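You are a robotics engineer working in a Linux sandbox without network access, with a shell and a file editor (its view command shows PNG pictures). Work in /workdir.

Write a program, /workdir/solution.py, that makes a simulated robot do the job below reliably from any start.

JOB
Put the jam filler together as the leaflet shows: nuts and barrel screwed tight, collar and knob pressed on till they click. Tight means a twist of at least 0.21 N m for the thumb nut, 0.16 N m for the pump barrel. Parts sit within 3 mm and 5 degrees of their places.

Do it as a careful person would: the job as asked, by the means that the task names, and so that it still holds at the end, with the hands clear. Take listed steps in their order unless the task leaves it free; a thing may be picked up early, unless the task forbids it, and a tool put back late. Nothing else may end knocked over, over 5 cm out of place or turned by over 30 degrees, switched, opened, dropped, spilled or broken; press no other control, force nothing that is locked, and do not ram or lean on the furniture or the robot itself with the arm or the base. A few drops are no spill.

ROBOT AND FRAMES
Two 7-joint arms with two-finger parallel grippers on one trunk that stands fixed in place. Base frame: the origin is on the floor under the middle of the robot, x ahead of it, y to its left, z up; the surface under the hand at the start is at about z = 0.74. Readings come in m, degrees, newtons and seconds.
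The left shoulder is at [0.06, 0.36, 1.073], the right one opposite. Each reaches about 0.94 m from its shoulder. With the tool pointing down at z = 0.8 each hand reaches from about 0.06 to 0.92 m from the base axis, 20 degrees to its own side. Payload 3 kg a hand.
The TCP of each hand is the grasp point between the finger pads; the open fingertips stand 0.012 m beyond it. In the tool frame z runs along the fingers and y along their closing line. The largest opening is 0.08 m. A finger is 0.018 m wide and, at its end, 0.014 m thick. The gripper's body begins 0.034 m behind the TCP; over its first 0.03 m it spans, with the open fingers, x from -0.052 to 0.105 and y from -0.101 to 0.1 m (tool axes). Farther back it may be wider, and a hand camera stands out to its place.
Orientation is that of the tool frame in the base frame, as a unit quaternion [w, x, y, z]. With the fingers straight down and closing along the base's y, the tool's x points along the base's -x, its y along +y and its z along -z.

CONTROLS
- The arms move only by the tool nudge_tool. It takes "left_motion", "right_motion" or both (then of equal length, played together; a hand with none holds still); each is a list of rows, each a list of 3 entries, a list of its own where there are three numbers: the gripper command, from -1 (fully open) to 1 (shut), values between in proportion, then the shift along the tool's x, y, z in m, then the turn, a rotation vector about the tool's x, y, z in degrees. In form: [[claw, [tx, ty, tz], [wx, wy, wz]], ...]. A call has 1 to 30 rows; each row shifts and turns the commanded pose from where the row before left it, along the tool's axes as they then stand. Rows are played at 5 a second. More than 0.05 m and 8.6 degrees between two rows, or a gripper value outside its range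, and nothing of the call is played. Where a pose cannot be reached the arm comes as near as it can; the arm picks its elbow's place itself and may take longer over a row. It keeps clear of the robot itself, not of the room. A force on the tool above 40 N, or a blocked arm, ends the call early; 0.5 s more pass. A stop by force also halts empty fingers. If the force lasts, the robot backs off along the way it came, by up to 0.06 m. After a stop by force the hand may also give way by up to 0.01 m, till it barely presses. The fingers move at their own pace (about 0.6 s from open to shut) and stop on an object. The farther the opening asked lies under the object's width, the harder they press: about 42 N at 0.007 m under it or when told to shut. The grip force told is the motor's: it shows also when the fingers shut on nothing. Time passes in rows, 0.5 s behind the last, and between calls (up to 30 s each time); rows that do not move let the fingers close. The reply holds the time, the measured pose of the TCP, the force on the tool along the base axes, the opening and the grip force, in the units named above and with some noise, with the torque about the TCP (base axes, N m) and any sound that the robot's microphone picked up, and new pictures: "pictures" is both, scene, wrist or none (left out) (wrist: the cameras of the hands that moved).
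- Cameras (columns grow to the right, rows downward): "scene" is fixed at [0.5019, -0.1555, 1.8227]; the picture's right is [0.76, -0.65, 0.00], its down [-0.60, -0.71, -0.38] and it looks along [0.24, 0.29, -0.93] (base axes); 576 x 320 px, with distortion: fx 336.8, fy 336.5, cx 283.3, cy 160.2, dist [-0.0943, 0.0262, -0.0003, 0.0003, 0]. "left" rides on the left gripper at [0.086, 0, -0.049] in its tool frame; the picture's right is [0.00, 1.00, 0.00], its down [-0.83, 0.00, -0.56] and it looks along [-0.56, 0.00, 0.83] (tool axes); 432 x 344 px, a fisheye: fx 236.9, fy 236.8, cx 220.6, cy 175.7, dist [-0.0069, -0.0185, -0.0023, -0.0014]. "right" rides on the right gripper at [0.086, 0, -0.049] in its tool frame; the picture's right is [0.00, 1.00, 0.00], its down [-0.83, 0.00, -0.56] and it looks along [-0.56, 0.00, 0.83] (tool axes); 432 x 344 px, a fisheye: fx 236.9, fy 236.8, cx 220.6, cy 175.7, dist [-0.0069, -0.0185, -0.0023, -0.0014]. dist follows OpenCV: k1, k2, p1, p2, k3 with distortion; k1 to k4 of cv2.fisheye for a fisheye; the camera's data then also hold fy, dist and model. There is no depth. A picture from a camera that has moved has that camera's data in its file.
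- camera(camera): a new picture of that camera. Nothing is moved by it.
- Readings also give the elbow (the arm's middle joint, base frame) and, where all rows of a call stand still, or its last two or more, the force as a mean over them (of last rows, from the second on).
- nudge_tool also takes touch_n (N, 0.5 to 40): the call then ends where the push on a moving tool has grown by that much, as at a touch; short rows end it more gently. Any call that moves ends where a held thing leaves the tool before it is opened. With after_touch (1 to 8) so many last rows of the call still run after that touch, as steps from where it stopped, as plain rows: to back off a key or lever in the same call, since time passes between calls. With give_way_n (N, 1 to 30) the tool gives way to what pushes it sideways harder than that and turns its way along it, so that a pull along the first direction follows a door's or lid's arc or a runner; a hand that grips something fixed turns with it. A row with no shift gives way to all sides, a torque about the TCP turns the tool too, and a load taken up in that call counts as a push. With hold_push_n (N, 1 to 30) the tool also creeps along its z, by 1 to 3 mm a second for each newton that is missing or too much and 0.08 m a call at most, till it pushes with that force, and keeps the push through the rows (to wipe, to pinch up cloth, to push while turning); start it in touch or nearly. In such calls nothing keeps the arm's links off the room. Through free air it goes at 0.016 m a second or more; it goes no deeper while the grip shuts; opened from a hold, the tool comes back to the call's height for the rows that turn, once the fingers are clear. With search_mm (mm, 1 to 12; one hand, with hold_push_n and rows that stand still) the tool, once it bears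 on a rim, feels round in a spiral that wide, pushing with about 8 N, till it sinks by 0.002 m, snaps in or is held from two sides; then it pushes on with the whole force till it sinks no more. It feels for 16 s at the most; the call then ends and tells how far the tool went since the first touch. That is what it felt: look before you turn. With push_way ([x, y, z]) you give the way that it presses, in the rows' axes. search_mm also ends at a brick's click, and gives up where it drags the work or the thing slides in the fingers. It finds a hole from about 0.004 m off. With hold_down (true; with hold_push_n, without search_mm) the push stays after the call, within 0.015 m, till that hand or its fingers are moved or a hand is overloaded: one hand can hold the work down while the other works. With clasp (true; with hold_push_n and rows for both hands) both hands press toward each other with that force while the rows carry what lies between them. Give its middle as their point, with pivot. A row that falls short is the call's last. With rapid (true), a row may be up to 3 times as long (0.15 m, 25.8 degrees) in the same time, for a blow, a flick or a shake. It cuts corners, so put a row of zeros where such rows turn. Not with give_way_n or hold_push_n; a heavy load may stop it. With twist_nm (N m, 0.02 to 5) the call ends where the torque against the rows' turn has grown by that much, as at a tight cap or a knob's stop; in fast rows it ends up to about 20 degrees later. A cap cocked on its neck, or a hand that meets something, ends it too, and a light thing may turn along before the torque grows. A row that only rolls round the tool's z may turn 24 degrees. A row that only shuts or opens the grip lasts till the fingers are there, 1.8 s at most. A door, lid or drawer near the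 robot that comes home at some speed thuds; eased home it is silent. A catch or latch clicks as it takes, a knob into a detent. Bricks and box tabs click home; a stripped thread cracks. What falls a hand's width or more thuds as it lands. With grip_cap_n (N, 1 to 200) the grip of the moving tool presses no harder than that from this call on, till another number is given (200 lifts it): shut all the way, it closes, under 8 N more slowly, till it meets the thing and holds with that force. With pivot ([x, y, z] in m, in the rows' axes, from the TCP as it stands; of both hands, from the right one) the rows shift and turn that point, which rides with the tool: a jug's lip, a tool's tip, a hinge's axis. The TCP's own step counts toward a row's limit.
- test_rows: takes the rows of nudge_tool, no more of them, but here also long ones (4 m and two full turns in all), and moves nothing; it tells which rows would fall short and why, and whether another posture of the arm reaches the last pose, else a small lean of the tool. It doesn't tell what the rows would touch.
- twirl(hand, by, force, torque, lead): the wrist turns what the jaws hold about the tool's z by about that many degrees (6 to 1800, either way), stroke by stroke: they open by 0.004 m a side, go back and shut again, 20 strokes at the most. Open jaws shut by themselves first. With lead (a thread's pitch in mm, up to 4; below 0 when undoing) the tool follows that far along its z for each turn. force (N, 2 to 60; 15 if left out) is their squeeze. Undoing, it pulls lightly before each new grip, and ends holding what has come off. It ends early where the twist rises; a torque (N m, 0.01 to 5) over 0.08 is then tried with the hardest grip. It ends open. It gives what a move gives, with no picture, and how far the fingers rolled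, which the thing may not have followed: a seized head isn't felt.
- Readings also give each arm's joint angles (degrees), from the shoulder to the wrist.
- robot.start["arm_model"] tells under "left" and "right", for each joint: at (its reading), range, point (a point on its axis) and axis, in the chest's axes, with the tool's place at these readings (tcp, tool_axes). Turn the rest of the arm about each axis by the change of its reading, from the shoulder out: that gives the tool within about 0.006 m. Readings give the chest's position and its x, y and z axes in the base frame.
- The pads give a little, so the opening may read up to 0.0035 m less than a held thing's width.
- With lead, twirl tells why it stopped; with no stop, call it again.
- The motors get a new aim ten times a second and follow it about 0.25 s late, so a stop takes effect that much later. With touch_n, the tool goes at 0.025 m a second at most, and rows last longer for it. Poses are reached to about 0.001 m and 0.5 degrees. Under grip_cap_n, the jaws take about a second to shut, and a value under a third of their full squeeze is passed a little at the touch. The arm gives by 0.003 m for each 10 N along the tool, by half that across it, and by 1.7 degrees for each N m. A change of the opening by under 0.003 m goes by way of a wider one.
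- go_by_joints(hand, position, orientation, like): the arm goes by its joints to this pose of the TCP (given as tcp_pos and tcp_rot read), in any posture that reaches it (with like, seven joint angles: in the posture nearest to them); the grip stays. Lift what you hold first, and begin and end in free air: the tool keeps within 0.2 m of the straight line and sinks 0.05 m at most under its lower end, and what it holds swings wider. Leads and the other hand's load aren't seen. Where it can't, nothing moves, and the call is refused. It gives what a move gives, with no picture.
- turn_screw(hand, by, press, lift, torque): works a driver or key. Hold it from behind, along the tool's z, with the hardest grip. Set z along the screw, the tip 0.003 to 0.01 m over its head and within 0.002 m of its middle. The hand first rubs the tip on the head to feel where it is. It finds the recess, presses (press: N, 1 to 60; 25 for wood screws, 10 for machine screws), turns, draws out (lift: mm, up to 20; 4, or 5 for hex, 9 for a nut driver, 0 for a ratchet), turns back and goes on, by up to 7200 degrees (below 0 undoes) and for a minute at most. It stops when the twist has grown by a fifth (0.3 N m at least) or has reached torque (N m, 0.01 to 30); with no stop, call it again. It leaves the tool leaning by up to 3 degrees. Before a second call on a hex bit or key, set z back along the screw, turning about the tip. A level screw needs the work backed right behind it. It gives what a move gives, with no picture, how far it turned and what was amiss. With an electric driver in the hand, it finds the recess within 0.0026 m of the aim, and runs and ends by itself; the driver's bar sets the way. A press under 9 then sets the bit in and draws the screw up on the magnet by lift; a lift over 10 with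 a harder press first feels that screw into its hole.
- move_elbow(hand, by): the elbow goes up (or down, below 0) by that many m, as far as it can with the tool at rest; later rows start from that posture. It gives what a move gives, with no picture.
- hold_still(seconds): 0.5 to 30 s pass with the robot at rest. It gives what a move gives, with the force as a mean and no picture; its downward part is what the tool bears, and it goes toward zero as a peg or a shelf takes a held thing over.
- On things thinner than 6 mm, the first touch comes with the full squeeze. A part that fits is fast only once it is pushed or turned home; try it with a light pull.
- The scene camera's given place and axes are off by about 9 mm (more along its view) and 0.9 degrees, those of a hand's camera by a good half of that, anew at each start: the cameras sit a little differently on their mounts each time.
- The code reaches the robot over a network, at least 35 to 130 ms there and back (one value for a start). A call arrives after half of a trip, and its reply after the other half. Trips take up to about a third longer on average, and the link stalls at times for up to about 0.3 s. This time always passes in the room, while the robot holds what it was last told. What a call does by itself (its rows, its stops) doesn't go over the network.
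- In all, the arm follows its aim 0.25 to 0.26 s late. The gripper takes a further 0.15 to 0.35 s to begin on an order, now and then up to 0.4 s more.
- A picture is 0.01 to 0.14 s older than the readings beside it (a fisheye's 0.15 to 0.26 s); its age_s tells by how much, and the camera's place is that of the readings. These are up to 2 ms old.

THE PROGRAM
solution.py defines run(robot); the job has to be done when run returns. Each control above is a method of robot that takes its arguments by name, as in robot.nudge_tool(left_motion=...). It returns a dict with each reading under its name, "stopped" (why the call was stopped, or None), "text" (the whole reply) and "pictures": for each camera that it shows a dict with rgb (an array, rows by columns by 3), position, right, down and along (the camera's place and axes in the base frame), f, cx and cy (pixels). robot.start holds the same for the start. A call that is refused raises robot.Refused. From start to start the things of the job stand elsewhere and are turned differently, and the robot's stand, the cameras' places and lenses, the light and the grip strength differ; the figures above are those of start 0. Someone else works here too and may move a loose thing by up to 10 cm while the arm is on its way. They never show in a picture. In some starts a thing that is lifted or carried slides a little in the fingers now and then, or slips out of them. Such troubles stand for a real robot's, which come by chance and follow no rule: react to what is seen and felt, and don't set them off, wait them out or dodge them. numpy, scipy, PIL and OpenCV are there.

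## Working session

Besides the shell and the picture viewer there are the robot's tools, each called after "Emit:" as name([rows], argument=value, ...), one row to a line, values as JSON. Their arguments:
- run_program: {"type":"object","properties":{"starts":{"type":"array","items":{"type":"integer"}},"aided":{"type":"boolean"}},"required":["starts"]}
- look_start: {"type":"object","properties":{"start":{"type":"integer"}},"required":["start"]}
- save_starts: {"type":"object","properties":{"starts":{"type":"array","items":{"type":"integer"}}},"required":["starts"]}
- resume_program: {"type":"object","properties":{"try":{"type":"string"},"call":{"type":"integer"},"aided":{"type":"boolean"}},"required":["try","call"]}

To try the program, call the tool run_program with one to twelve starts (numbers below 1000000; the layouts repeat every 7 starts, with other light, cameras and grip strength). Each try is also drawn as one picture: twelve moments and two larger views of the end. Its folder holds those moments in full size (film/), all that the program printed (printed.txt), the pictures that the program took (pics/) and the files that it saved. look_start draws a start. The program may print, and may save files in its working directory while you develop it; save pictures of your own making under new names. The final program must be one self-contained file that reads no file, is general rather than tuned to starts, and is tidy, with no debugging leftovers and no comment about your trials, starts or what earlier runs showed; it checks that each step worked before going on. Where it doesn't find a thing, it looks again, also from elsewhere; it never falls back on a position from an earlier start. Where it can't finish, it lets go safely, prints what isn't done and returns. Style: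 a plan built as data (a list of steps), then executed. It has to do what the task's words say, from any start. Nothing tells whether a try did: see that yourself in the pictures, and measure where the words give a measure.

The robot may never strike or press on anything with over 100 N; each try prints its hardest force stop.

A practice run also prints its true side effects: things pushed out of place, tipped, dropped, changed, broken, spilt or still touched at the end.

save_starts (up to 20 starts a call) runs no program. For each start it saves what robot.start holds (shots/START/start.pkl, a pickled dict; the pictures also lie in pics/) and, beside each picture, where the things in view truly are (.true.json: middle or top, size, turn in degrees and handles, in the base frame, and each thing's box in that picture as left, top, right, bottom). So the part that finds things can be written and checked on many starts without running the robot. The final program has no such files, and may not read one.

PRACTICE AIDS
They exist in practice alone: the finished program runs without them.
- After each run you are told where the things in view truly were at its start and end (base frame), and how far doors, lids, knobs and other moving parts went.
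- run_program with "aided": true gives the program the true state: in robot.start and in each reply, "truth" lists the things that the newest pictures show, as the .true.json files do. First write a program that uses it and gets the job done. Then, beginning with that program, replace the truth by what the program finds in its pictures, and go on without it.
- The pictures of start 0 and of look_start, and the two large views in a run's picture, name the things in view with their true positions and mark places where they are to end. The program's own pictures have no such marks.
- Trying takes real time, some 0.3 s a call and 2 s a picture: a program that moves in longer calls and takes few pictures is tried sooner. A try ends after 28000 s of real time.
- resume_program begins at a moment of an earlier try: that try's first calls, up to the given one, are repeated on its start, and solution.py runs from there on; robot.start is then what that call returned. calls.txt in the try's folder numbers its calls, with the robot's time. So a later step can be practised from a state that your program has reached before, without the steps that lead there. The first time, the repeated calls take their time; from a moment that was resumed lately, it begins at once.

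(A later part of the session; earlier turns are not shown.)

Emit:
run_program(starts=[86,87,88,89,90,91,92,93,94,95,96,97], aided=false)

```text
start 86: the program ran to its end; ended at 1224 s after 524 calls; force stops 0; side effects: none; picture: runs/029_start86/film.png
truly, at the start (base frame, m): filler base middle [0.812, 0.155, 0.784], turned -109.0 degrees; pump block middle [0.844, 0.427, 0.756], turned -86.0 degrees; jam nozzle middle [0.778, -0.04, 0.762], turned -91.0 degrees; jam nozzle middle [0.776, -0.11, 0.762], turned -91.0 degrees; valve cage middle [0.765, 0.549, 0.758], turned -114.0 degrees; valve ball middle [0.767, -0.199, 0.759], turned -91.0 degrees; jam hopper middle [0.862, -0.196, 0.796], turned -91.0 degrees; hopper lid middle [0.662, 0.45, 0.757], turned -80.0 degrees; piston middle [0.881, -0.037, 0.802], turned -91.0 degrees; thumb nut middle [0.658, 0.296, 0.747], turned -105.0 degrees; thumb nut middle [0.761, 0.354, 0.747], turned -88.0 degrees; pump barrel middle [0.879, -0.102, 0.783], turned -91.0 degrees; barrel collar middle [0.604, 0.034, 0.748], turned -82.0 degrees; pump knob middle [0.671, -0.103, 0.755], turned -75.0 degrees; draining board middle [0.824, -0.126, 0.752], turned -91.0 degrees
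truly, at the end (base frame, m): filler base middle [0.68, 0.167, 0.784], turned -67.0 degrees; pump block middle [0.695, 0.174, 0.796], turned -67.0 degrees; jam nozzle middle [0.62, 0.19, 0.794], turned -66.0 degrees; jam nozzle middle [0.656, 0.107, 0.794], turned -66.0 degrees; jam hopper middle [0.689, 0.211, 0.862], turned -92.0 degrees; hopper lid middle [0.69, 0.21, 0.921], turned -93.0 degrees; piston middle [0.717, 0.145, 0.85], turned -81.0 degrees; thumb nut middle [0.736, 0.102, 0.819], turned -132.0 degrees; thumb nut middle [0.671, 0.252, 0.819], turned -113.0 degrees; pump barrel middle [0.717, 0.144, 0.832], turned -75.0 degrees; barrel collar middle [0.717, 0.144, 0.869], turned -27.0 degrees; pump knob middle [0.717, 0.145, 0.91], turned 20.0 degrees
the jam filler is put together

start 87: the program ran to its end; ended at 1323 s after 517 calls; force stops 0; side effects: none; picture: runs/029_start87/film.png
truly, at the start (base frame, m): filler base middle [0.787, 0.187, 0.784], turned -109.0 degrees; pump block middle [0.915, 0.453, 0.756], turned -98.0 degrees; jam nozzle middle [0.758, -0.008, 0.762], turned -91.0 degrees; jam nozzle middle [0.757, -0.078, 0.762], turned -91.0 degrees; valve cage middle [0.799, 0.534, 0.758], turned -86.0 degrees; valve ball middle [0.748, -0.168, 0.759], turned -91.0 degrees; jam hopper middle [0.843, -0.164, 0.796], turned -91.0 degrees; hopper lid middle [0.665, 0.46, 0.757], turned -116.0 degrees; piston middle [0.861, -0.005, 0.802], turned -91.0 degrees; thumb nut middle [0.823, 0.393, 0.747], turned -109.0 degrees; thumb nut middle [0.827, 0.455, 0.747], turned -76.0 degrees; pump barrel middle [0.86, -0.07, 0.783], turned -91.0 degrees; barrel collar middle [0.588, -0.003, 0.748], turned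 -99.0 degrees; pump knob middle [0.619, -0.108, 0.755], turned -101.0 degrees; draining board middle [0.804, -0.094, 0.752], turned -91.0 degrees
truly, at the end (base frame, m): filler base middle [0.69, 0.189, 0.784], turned -68.0 degrees; pump block middle [0.705, 0.195, 0.796], turned -68.0 degrees; jam nozzle middle [0.631, 0.214, 0.794], turned -68.0 degrees; jam nozzle middle [0.664, 0.131, 0.794], turned -68.0 degrees; jam hopper middle [0.7, 0.233, 0.862], turned 16.0 degrees; hopper lid middle [0.701, 0.232, 0.921], turned -132.0 degrees; piston middle [0.726, 0.165, 0.85], turned -85.0 degrees; thumb nut middle [0.683, 0.275, 0.819], turned -21.0 degrees; thumb nut middle [0.744, 0.123, 0.819], turned -93.0 degrees; pump barrel middle [0.726, 0.165, 0.832], turned -64.0 degrees; barrel collar middle [0.726, 0.165, 0.869], turned -160.0 degrees; pump knob middle [0.726, 0.165, 0.91], turned -84.0 degrees
collar pressed onto the barrel: the collar is not where it was
the jam filler is put together

start 88: the program ran to its end; ended at 1353 s after 519 calls; force stops 0; side effects: none; picture: runs/029_start88/film.png
truly, at the start (base frame, m): filler base middle [0.77, 0.162, 0.784], turned -68.0 degrees; pump block middle [0.844, 0.432, 0.756], turned -96.0 degrees; jam nozzle middle [0.78, -0.081, 0.762], turned -87.0 degrees; jam nozzle middle [0.783, -0.151, 0.762], turned -87.0 degrees; valve cage middle [0.766, 0.481, 0.758], turned -81.0 degrees; valve ball middle [0.78, -0.241, 0.759], turned -87.0 degrees; jam hopper middle [0.875, -0.232, 0.796], turned -87.0 degrees; hopper lid middle [0.672, 0.455, 0.757], turned -98.0 degrees; piston middle [0.882, -0.071, 0.802], turned -87.0 degrees; thumb nut middle [0.752, 0.335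, 0.747], turned -84.0 degrees; thumb nut middle [0.642, 0.338, 0.747], turned -87.0 degrees; pump barrel middle [0.885, -0.136, 0.783], turned -87.0 degrees; barrel collar middle [0.658, -0.038, 0.748], turned -110.0 degrees; pump knob middle [0.648, -0.114, 0.755], turned -119.0 degrees; draining board middle [0.832, -0.164, 0.752], turned -87.0 degrees
truly, at the end (base frame, m): filler base middle [0.676, 0.173, 0.784], turned -76.0 degrees; pump block middle [0.691, 0.176, 0.796], turned -76.0 degrees; jam nozzle middle [0.62, 0.205, 0.794], turned -76.0 degrees; jam nozzle middle [0.642, 0.118, 0.794], turned -76.0 degrees; jam hopper middle [0.692, 0.214, 0.862], turned -70.0 degrees; hopper lid middle [0.692, 0.214, 0.921], turned -124.0 degrees; piston middle [0.708, 0.144, 0.85], turned -52.0 degrees; thumb nut middle [0.68, 0.258, 0.819], turned -141.0 degrees; thumb nut middle [0.72, 0.099, 0.819], turned -100.0 degrees; pump barrel middle [0.708, 0.144, 0.832], turned -72.0 degrees; barrel collar middle [0.708, 0.144, 0.869], turned -92.0 degrees; pump knob middle [0.708, 0.144, 0.91], turned -53.0 degrees
the jam filler is put together

start 89: the program ran to its end; ended at 1383 s after 560 calls; force stops 0; side effects: none; picture: runs/029_start89/film.png
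truly, at the start (base frame, m): filler base middle [0.832, 0.165, 0.784], turned -93.0 degrees; pump block middle [0.916, 0.458, 0.756], turned -89.0 degrees; jam nozzle middle [0.824, -0.04, 0.762], turned -112.0 degrees; jam nozzle middle [0.798, -0.104, 0.762], turned -112.0 degrees; valve cage middle [0.647, 0.508, 0.758], turned -123.0 degrees; valve ball middle [0.757, -0.185, 0.759], turned -112.0 degrees; jam hopper middle [0.847, -0.216, 0.796], turned -112.0 degrees; hopper lid middle [0.663, 0.402, 0.757], turned -98.0 degrees; piston middle [0.921, -0.074, 0.802], turned -112.0 degrees; thumb nut middle [0.691, 0.272, 0.747], turned -70.0 degrees; thumb nut middle [0.804, 0.485, 0.747], turned -97.0 degrees; pump barrel middle [0.897, -0.134, 0.783], turned -112.0 degrees; barrel collar middle [0.648, 0.027, 0.748], turned -77.0 degrees; pump knob middle [0.625, -0.101, 0.755], turned -114.0 degrees; draining board middle [0.836, -0.136, 0.752], turned -112.0 degrees
truly, at the end (base frame, m): filler base middle [0.679, 0.169, 0.784], turned -67.0 degrees; pump block middle [0.693, 0.175, 0.796], turned -67.0 degrees; jam nozzle middle [0.618, 0.192, 0.794], turned -67.0 degrees; jam nozzle middle [0.654, 0.109, 0.794], turned -67.0 degrees; jam hopper middle [0.688, 0.211, 0.862], turned -32.0 degrees; hopper lid middle [0.688, 0.211, 0.921], turned -109.0 degrees; piston middle [0.715, 0.145, 0.85], turned -83.0 degrees; thumb nut middle [0.734, 0.103, 0.819], turned -112.0 degrees; thumb nut middle [0.669, 0.254, 0.819], turned -139.0 degrees; pump barrel middle [0.715, 0.145, 0.832], turned -66.0 degrees; barrel collar middle [0.715, 0.145, 0.869], turned -69.0 degrees; pump knob middle [0.715, 0.145, 0.91], turned -99.0 degrees
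the jam filler is put together

start 90: the program ran to its end; ended at 1312 s after 508 calls; force stops 0; side effects: none; picture: runs/029_start90/film.png
truly, at the start (base frame, m): filler base middle [0.761, 0.171, 0.784], turned -66.0 degrees; pump block middle [0.861, 0.43, 0.756], turned -91.0 degrees; jam nozzle middle [0.841, -0.059, 0.762], turned -117.0 degrees; jam nozzle middle [0.809, -0.122, 0.762], turned -117.0 degrees; valve cage middle [0.772, 0.516, 0.758], turned -57.0 degrees; valve ball middle [0.762, -0.199, 0.759], turned -117.0 degrees; jam hopper middle [0.85, -0.237, 0.796], turned -117.0 degrees; hopper lid middle [0.664, 0.432, 0.757], turned -59.0 degrees; piston middle [0.935, -0.101, 0.802], turned -117.0 degrees; thumb nut middle [0.783, 0.364, 0.747], turned -122.0 degrees; thumb nut middle [0.781, 0.441, 0.747], turned -85.0 degrees; pump barrel middle [0.906, -0.159, 0.783], turned -117.0 degrees; barrel collar middle [0.609, 0.0, 0.748], turned -83.0 degrees; pump knob middle [0.622, -0.141, 0.755], turned -71.0 degrees; draining board middle [0.845, -0.157, 0.752], turned -117.0 degrees
truly, at the end (base frame, m): filler base middle [0.676, 0.175, 0.784], turned -73.0 degrees; pump block middle [0.692, 0.179, 0.796], turned -73.0 degrees; jam nozzle middle [0.62, 0.203, 0.794], turned -72.0 degrees; jam nozzle middle [0.647, 0.117, 0.794], turned -72.0 degrees; jam hopper middle [0.69, 0.217, 0.862], turned -49.0 degrees; hopper lid middle [0.691, 0.217, 0.921], turned -77.0 degrees; piston middle [0.711, 0.148, 0.85], turned -108.0 degrees; thumb nut middle [0.725, 0.104, 0.819], turned -169.0 degrees; thumb nut middle [0.676, 0.26, 0.819], turned -130.0 degrees; pump barrel middle [0.711, 0.148, 0.832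], turned -91.0 degrees; barrel collar middle [0.711, 0.148, 0.869], turned -47.0 degrees; pump knob middle [0.711, 0.148, 0.91], turned -39.0 degrees
the jam filler is put together

start 91: the program ran to its end; ended at 1362 s after 553 calls; force stops 0; side effects: none; picture: runs/029_start91/film.png
truly, at the start (base frame, m): filler base middle [0.794, 0.173, 0.784], turned -75.0 degrees; pump block middle [0.916, 0.46, 0.756], turned -106.0 degrees; jam nozzle middle [0.758, -0.077, 0.762], turned -89.0 degrees; jam nozzle middle [0.759, -0.147, 0.762], turned -89.0 degrees; valve cage middle [0.774, 0.525, 0.758], turned -105.0 degrees; valve ball middle [0.754, -0.237, 0.759], turned -89.0 degrees; jam hopper middle [0.849, -0.23, 0.796], turned -89.0 degrees; hopper lid middle [0.679, 0.439, 0.757], turned -79.0 degrees; piston middle [0.861, -0.07, 0.802], turned -89.0 degrees; thumb nut middle [0.647, 0.26, 0.747], turned -58.0 degrees; thumb nut middle [0.741, 0.343, 0.747], turned -86.0 degrees; pump barrel middle [0.862, -0.135, 0.783], turned -89.0 degrees; barrel collar middle [0.611, 0.09, 0.748], turned -74.0 degrees; pump knob middle [0.658, -0.091, 0.755], turned -86.0 degrees
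truly, at the end (base frame, m): filler base middle [0.674, 0.168, 0.784], turned -63.0 degrees; pump block middle [0.688, 0.176, 0.796], turned -63.0 degrees; jam nozzle middle [0.613, 0.189, 0.794], turned -63.0 degrees; jam nozzle middle [0.654, 0.108, 0.794], turned -63.0 degrees; jam hopper middle [0.681, 0.212, 0.862], turned -93.0 degrees; hopper lid middle [0.68, 0.212, 0.921], turned -107.0 degrees; piston middle [0.712, 0.148, 0.85], turned -61.0 degrees; thumb nut middle [0.659, 0.253, 0.819], turned -72.0 degrees; thumb nut middle [0.733, 0.106, 0.819], turned -123.0 degrees; pump barrel middle [0.713, 0.148, 0.832], turned -73.0 degrees; barrel collar middle [0.713, 0.148, 0.869], turned -72.0 degrees; pump knob middle [0.713, 0.148, 0.91], turned -68.0 degrees
the jam filler is put together

start 92: the program ran to its end; ended at 1293 s after 517 calls; force stops 0; side effects: none; picture: runs/029_start92/film.png
truly, at the start (base frame, m): filler base middle [0.757, 0.166, 0.784], turned -62.0 degrees; pump block middle [0.87, 0.479, 0.756], turned -108.0 degrees; jam nozzle middle [0.747, -0.043, 0.762], turned -87.0 degrees; jam nozzle middle [0.75, -0.113, 0.762], turned -87.0 degrees; valve cage middle [0.775, 0.49, 0.758], turned -79.0 degrees; valve ball middle [0.747, -0.203, 0.759], turned -87.0 degrees; jam hopper middle [0.842, -0.194, 0.796], turned -87.0 degrees; hopper lid middle [0.672, 0.452, 0.757], turned -77.0 degrees; piston middle [0.85, -0.033, 0.802], turned -87.0 degrees; thumb nut middle [0.7, 0.338, 0.747], turned -94.0 degrees; thumb nut middle [0.877, 0.343, 0.747], turned -88.0 degrees; pump barrel middle [0.853, -0.098, 0.783], turned -87.0 degrees; barrel collar middle [0.586, 0.006, 0.748], turned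 -89.0 degrees; pump knob middle [0.64, -0.087, 0.755], turned -95.0 degrees; draining board middle [0.799, -0.126, 0.752], turned -87.0 degrees
truly, at the end (base frame, m): filler base middle [0.674, 0.173, 0.784], turned -73.0 degrees; pump block middle [0.689, 0.178, 0.796], turned -73.0 degrees; jam nozzle middle [0.617, 0.202, 0.794], turned -72.0 degrees; jam nozzle middle [0.644, 0.117, 0.794], turned -73.0 degrees; jam hopper middle [0.688, 0.215, 0.862], turned -13.0 degrees; hopper lid middle [0.688, 0.215, 0.921], turned -97.0 degrees; piston middle [0.708, 0.146, 0.85], turned -74.0 degrees; thumb nut middle [0.722, 0.102, 0.819], turned 179.0 degrees; thumb nut middle [0.674, 0.259, 0.819], turned -119.0 degrees; pump barrel middle [0.709, 0.146, 0.832], turned -84.0 degrees; barrel collar middle [0.709, 0.146, 0.869], turned -53.0 degrees; pump knob middle [0.708, 0.146, 0.91], turned -71.0 degrees
the jam filler is put together

start 93: the program ran to its end; ended at 1319 s after 523 calls; force stops 0; side effects: none; picture: runs/029_start93/film.png
truly, at the start (base frame, m): filler base middle [0.812, 0.155, 0.784], turned -109.0 degrees; pump block middle [0.844, 0.427, 0.756], turned -86.0 degrees; jam nozzle middle [0.778, -0.04, 0.762], turned -91.0 degrees; jam nozzle middle [0.776, -0.11, 0.762], turned -91.0 degrees; valve cage middle [0.765, 0.549, 0.758], turned -114.0 degrees; valve ball middle [0.767, -0.199, 0.759], turned -91.0 degrees; jam hopper middle [0.862, -0.196, 0.796], turned -91.0 degrees; hopper lid middle [0.662, 0.45, 0.757], turned -80.0 degrees; piston middle [0.881, -0.037, 0.802], turned -91.0 degrees; thumb nut middle [0.658, 0.296, 0.747], turned -105.0 degrees; thumb nut middle [0.761, 0.354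, 0.747], turned -88.0 degrees; pump barrel middle [0.879, -0.102, 0.783], turned -91.0 degrees; barrel collar middle [0.604, 0.034, 0.748], turned -82.0 degrees; pump knob middle [0.671, -0.103, 0.755], turned -75.0 degrees; draining board middle [0.824, -0.126, 0.752], turned -91.0 degrees
truly, at the end (base frame, m): filler base middle [0.68, 0.166, 0.784], turned -66.0 degrees; pump block middle [0.694, 0.173, 0.796], turned -66.0 degrees; jam nozzle middle [0.62, 0.188, 0.794], turned -65.0 degrees; jam nozzle middle [0.657, 0.106, 0.794], turned -65.0 degrees; jam hopper middle [0.688, 0.209, 0.862], turned -99.0 degrees; hopper lid middle [0.689, 0.209, 0.921], turned -94.0 degrees; piston middle [0.717, 0.144, 0.85], turned -81.0 degrees; thumb nut middle [0.67, 0.251, 0.819], turned -117.0 degrees; thumb nut middle [0.736, 0.101, 0.819], turned -140.0 degrees; pump barrel middle [0.717, 0.144, 0.832], turned -59.0 degrees; barrel collar middle [0.717, 0.144, 0.869], turned -27.0 degrees; pump knob middle [0.717, 0.144, 0.91], turned 17.0 degrees
the jam filler is put together

start 94: the program ran to its end; ended at 1468 s after 547 calls; force stops 0; side effects: none; picture: runs/029_start94/film.png
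truly, at the start (base frame, m): filler base middle [0.787, 0.187, 0.784], turned -109.0 degrees; pump block middle [0.915, 0.453, 0.756], turned -98.0 degrees; jam nozzle middle [0.758, -0.008, 0.762], turned -91.0 degrees; jam nozzle middle [0.757, -0.078, 0.762], turned -91.0 degrees; valve cage middle [0.799, 0.534, 0.758], turned -86.0 degrees; valve ball middle [0.748, -0.168, 0.759], turned -91.0 degrees; jam hopper middle [0.843, -0.164, 0.796], turned -91.0 degrees; hopper lid middle [0.665, 0.46, 0.757], turned -116.0 degrees; piston middle [0.861, -0.005, 0.802], turned -91.0 degrees; thumb nut middle [0.823, 0.393, 0.747], turned -109.0 degrees; thumb nut middle [0.827, 0.455, 0.747], turned -76.0 degrees; pump barrel middle [0.86, -0.07, 0.783], turned -91.0 degrees; barrel collar middle [0.588, -0.003, 0.748], turned -99.0 degrees; pump knob middle [0.619, -0.108, 0.755], turned -101.0 degrees; draining board middle [0.804, -0.094, 0.752], turned -91.0 degrees
truly, at the end (base frame, m): filler base middle [0.682, 0.182, 0.784], turned -66.0 degrees; pump block middle [0.696, 0.19, 0.796], turned -67.0 degrees; jam nozzle middle [0.622, 0.206, 0.794], turned -66.0 degrees; jam nozzle middle [0.658, 0.123, 0.794], turned -66.0 degrees; jam hopper middle [0.691, 0.227, 0.862], turned -68.0 degrees; hopper lid middle [0.691, 0.226, 0.921], turned -131.0 degrees; piston middle [0.719, 0.16, 0.85], turned -83.0 degrees; thumb nut middle [0.672, 0.267, 0.819], turned -168.0 degrees; thumb nut middle [0.738, 0.117, 0.819], turned -102.0 degrees; pump barrel middle [0.719, 0.16, 0.832], turned -72.0 degrees; barrel collar middle [0.719, 0.16, 0.869], turned -72.0 degrees; pump knob middle [0.719, 0.16, 0.91], turned -85.0 degrees
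hopper over the cage: the hopper is not where it was
the jam filler is put together

start 95: the program ran to its end; ended at 1291 s after 516 calls; force stops 0; side effects: none; picture: runs/029_start95/film.png
truly, at the start (base frame, m): filler base middle [0.77, 0.162, 0.784], turned -68.0 degrees; pump block middle [0.844, 0.432, 0.756], turned -96.0 degrees; jam nozzle middle [0.78, -0.081, 0.762], turned -87.0 degrees; jam nozzle middle [0.783, -0.151, 0.762], turned -87.0 degrees; valve cage middle [0.766, 0.481, 0.758], turned -81.0 degrees; valve ball middle [0.78, -0.241, 0.759], turned -87.0 degrees; jam hopper middle [0.875, -0.232, 0.796], turned -87.0 degrees; hopper lid middle [0.672, 0.455, 0.757], turned -98.0 degrees; piston middle [0.882, -0.071, 0.802], turned -87.0 degrees; thumb nut middle [0.752, 0.335, 0.747], turned -84.0 degrees; thumb nut middle [0.642, 0.338, 0.747], turned -87.0 degrees; pump barrel middle [0.885, -0.136, 0.783], turned -87.0 degrees; barrel collar middle [0.658, -0.038, 0.748], turned -110.0 degrees; pump knob middle [0.648, -0.114, 0.755], turned -119.0 degrees; draining board middle [0.832, -0.164, 0.752], turned -87.0 degrees
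truly, at the end (base frame, m): filler base middle [0.676, 0.174, 0.784], turned -75.0 degrees; pump block middle [0.691, 0.178, 0.796], turned -75.0 degrees; jam nozzle middle [0.62, 0.205, 0.794], turned -75.0 degrees; jam nozzle middle [0.643, 0.119, 0.794], turned -75.0 degrees; jam hopper middle [0.692, 0.216, 0.862], turned 25.0 degrees; hopper lid middle [0.692, 0.215, 0.921], turned -114.0 degrees; piston middle [0.709, 0.145, 0.85], turned -59.0 degrees; thumb nut middle [0.679, 0.26, 0.819], turned -130.0 degrees; thumb nut middle [0.721, 0.101, 0.819], turned -102.0 degrees; pump barrel middle [0.709, 0.146, 0.832], turned -65.0 degrees; barrel collar middle [0.709, 0.146, 0.869], turned -92.0 degrees; pump knob middle [0.709, 0.145, 0.91], turned -101.0 degrees
the jam filler is put together

start 96: the program ran to its end; ended at 3630 s after 1710 calls; force stops 1, the hardest at 40 N; side effects: filler ball on the floor; picture: runs/029_start96/film.png
truly, at the start (base frame, m): filler base middle [0.832, 0.165, 0.784], turned -93.0 degrees; pump block middle [0.916, 0.458, 0.756], turned -89.0 degrees; jam nozzle middle [0.824, -0.04, 0.762], turned -112.0 degrees; jam nozzle middle [0.798, -0.104, 0.762], turned -112.0 degrees; valve cage middle [0.647, 0.508, 0.758], turned -123.0 degrees; valve ball middle [0.757, -0.185, 0.759], turned -112.0 degrees; jam hopper middle [0.847, -0.216, 0.796], turned -112.0 degrees; hopper lid middle [0.663, 0.402, 0.757], turned -98.0 degrees; piston middle [0.921, -0.074, 0.802], turned -112.0 degrees; thumb nut middle [0.691, 0.272, 0.747], turned -70.0 degrees; thumb nut middle [0.804, 0.485, 0.747], turned -97.0 degrees; pump barrel middle [0.897, -0.134, 0.783], turned -112.0 degrees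; barrel collar middle [0.648, 0.027, 0.748], turned -77.0 degrees; pump knob middle [0.625, -0.101, 0.755], turned -114.0 degrees; draining board middle [0.836, -0.136, 0.752], turned -112.0 degrees
truly, at the end (base frame, m): filler base middle [0.697, 0.19, 0.784], turned -48.0 degrees; pump block middle [0.708, 0.201, 0.796], turned -48.0 degrees; jam nozzle middle [0.632, 0.192, 0.794], turned -47.0 degrees; jam nozzle middle [0.691, 0.125, 0.794], turned -48.0 degrees; valve cage middle [0.69, 0.233, 0.812], turned -58.0 degrees; jam hopper middle [0.7, -0.323, 0.79], turned -105.0 degrees; hopper lid middle [0.663, 0.402, 0.757], turned -98.0 degrees; piston middle [0.738, 0.18, 0.85], turned -80.0 degrees; thumb nut middle [0.771, 0.146, 0.819], turned -97.0 degrees; thumb nut middle [0.66, 0.267, 0.819], turned -131.0 degrees; pump barrel middle [0.739, 0.18, 0.832], turned -57.0 degrees; barrel collar middle [0.739, 0.18, 0.869], turned -39.0 degrees; pump knob middle [0.738, 0.18, 0.91], turned -80.0 degrees
valve ball into the cage: the ball is not in its seat
valve ball into the cage: the fingers met something on their way to the ball
valve ball into the cage: the fingers missed the ball
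valve ball into the cage: the ball is not where it was
valve ball into the cage: the fingers met something on their way to the ball
valve ball into the cage: the fingers met something on their way to the ball
valve ball into the cage: the fingers met something on their way to the ball
valve ball into the cage: the left hand did not arrive (stopped in row 13 (left hand): the held thing left the tool; the commanded pose is now the measured one)
not done: valve ball into the cage; hopper over the cage; lid onto the hopper; look the filler over

start 97: the program ran to its end; ended at 1549 s after 586 calls; force stops 0; side effects: none; picture: runs/029_start97/film.png
truly, at the start (base frame, m): filler base middle [0.761, 0.171, 0.784], turned -66.0 degrees; pump block middle [0.861, 0.43, 0.756], turned -91.0 degrees; jam nozzle middle [0.841, -0.059, 0.762], turned -117.0 degrees; jam nozzle middle [0.809, -0.122, 0.762], turned -117.0 degrees; valve cage middle [0.772, 0.516, 0.758], turned -57.0 degrees; valve ball middle [0.762, -0.199, 0.759], turned -117.0 degrees; jam hopper middle [0.85, -0.237, 0.796], turned -117.0 degrees; hopper lid middle [0.664, 0.432, 0.757], turned -59.0 degrees; piston middle [0.935, -0.101, 0.802], turned -117.0 degrees; thumb nut middle [0.783, 0.364, 0.747], turned -122.0 degrees; thumb nut middle [0.781, 0.441, 0.747], turned -85.0 degrees; pump barrel middle [0.906, -0.159, 0.783], turned -117.0 degrees; barrel collar middle [0.609, 0.0, 0.748], turned -83.0 degrees; pump knob middle [0.622, -0.141, 0.755], turned -71.0 degrees; draining board middle [0.845, -0.157, 0.752], turned -117.0 degrees
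truly, at the end (base frame, m): filler base middle [0.666, 0.177, 0.784], turned -75.0 degrees; pump block middle [0.682, 0.182, 0.796], turned -74.0 degrees; jam nozzle middle [0.61, 0.209, 0.794], turned -74.0 degrees; jam nozzle middle [0.634, 0.122, 0.794], turned -74.0 degrees; jam hopper middle [0.682, 0.219, 0.862], turned -45.0 degrees; hopper lid middle [0.682, 0.218, 0.921], turned -80.0 degrees; piston middle [0.7, 0.15, 0.85], turned -101.0 degrees; thumb nut middle [0.712, 0.105, 0.819], turned 169.0 degrees; thumb nut middle [0.669, 0.263, 0.819], turned -134.0 degrees; pump barrel middle [0.7, 0.15, 0.832], turned -85.0 degrees; barrel collar middle [0.7, 0.15, 0.869], turned -66.0 degrees; pump knob middle [0.7, 0.15, 0.91], turned -42.0 degrees
knob pressed onto the rod: the knob does not go in
the jam filler is put together
```

```bash
cd /workdir && cmp solution.py tmp/solution_029.py && ls runs/029_start96 runs/029_start96/film && ls runs/029_start96/pics | wc -l && ls runs/029_start96/pics | tail -4 && sed -n '440,450p' runs/029_start96/calls.txt | cut -c1-250
```

```text
runs/029_start96:
calls.txt
film
film.png
pics
printed.txt
solution.py

runs/029_start96/film:
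00_0s.png
01_73s.png
02_135s.png
03_218s.png
04_339s.png
05_755s.png
06_1306s.png
07_1616s.png
08_1988s.png
09_2455s.png
10_3021s.png
11_3630s.png
962
994_right.json
994_right.png
997_right.json
997_right.png
440 1141.5 s nudge_tool
441 1144.5 s nudge_tool
442 1145.6 s hold_still
443 1145.7 s camera
444 1146.8 s nudge_tool
445 1147.7 s nudge_tool
446 1149.4 s nudge_tool
447 1154.5 s nudge_tool
448 1155.6 s hold_still
449 1155.7 s camera
450 1157.0 s nudge_tool
```

View /workdir/runs/029_start96/film.png

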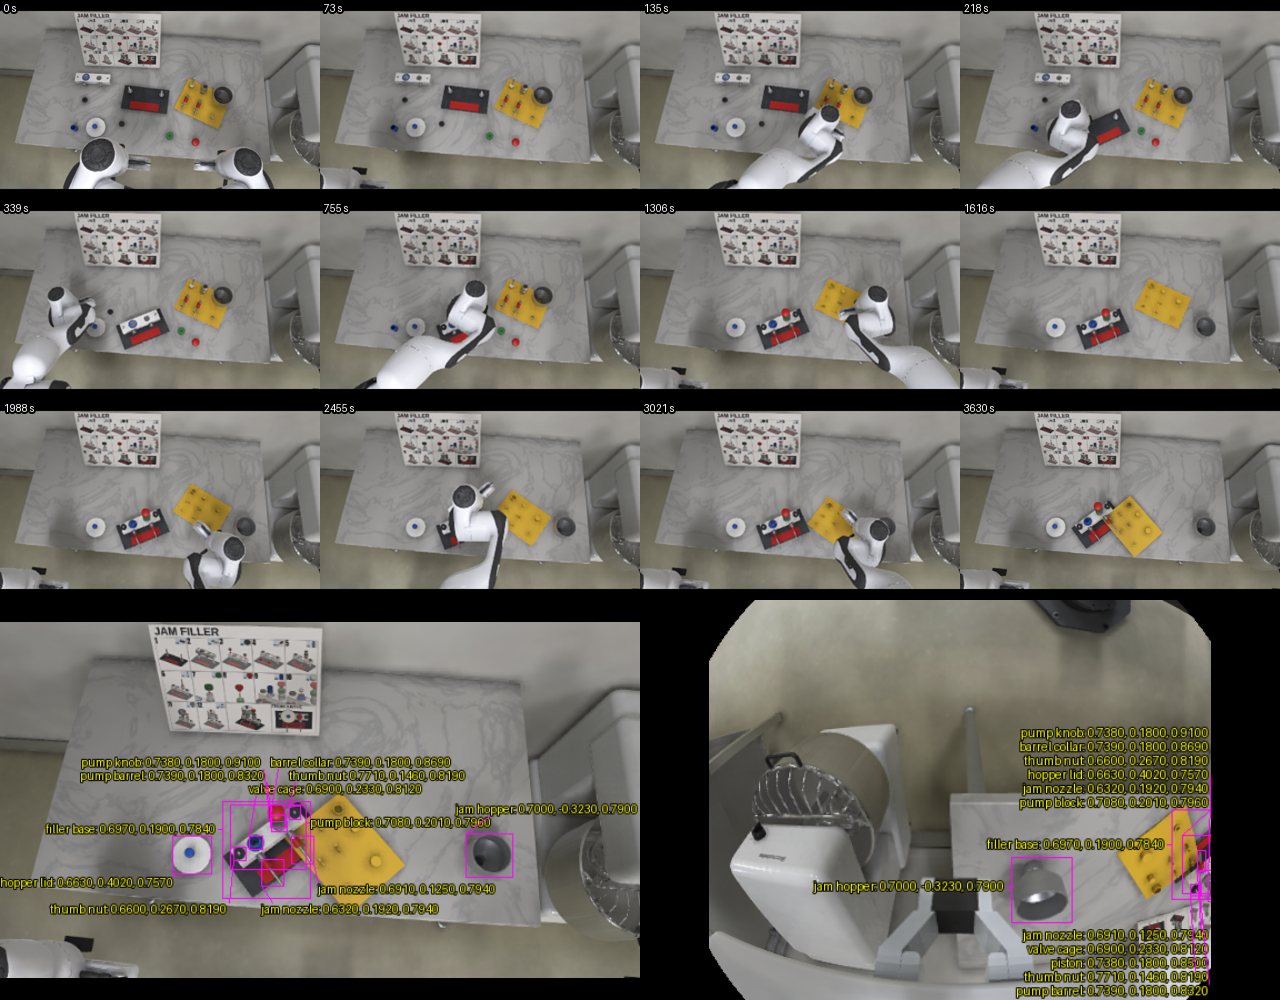

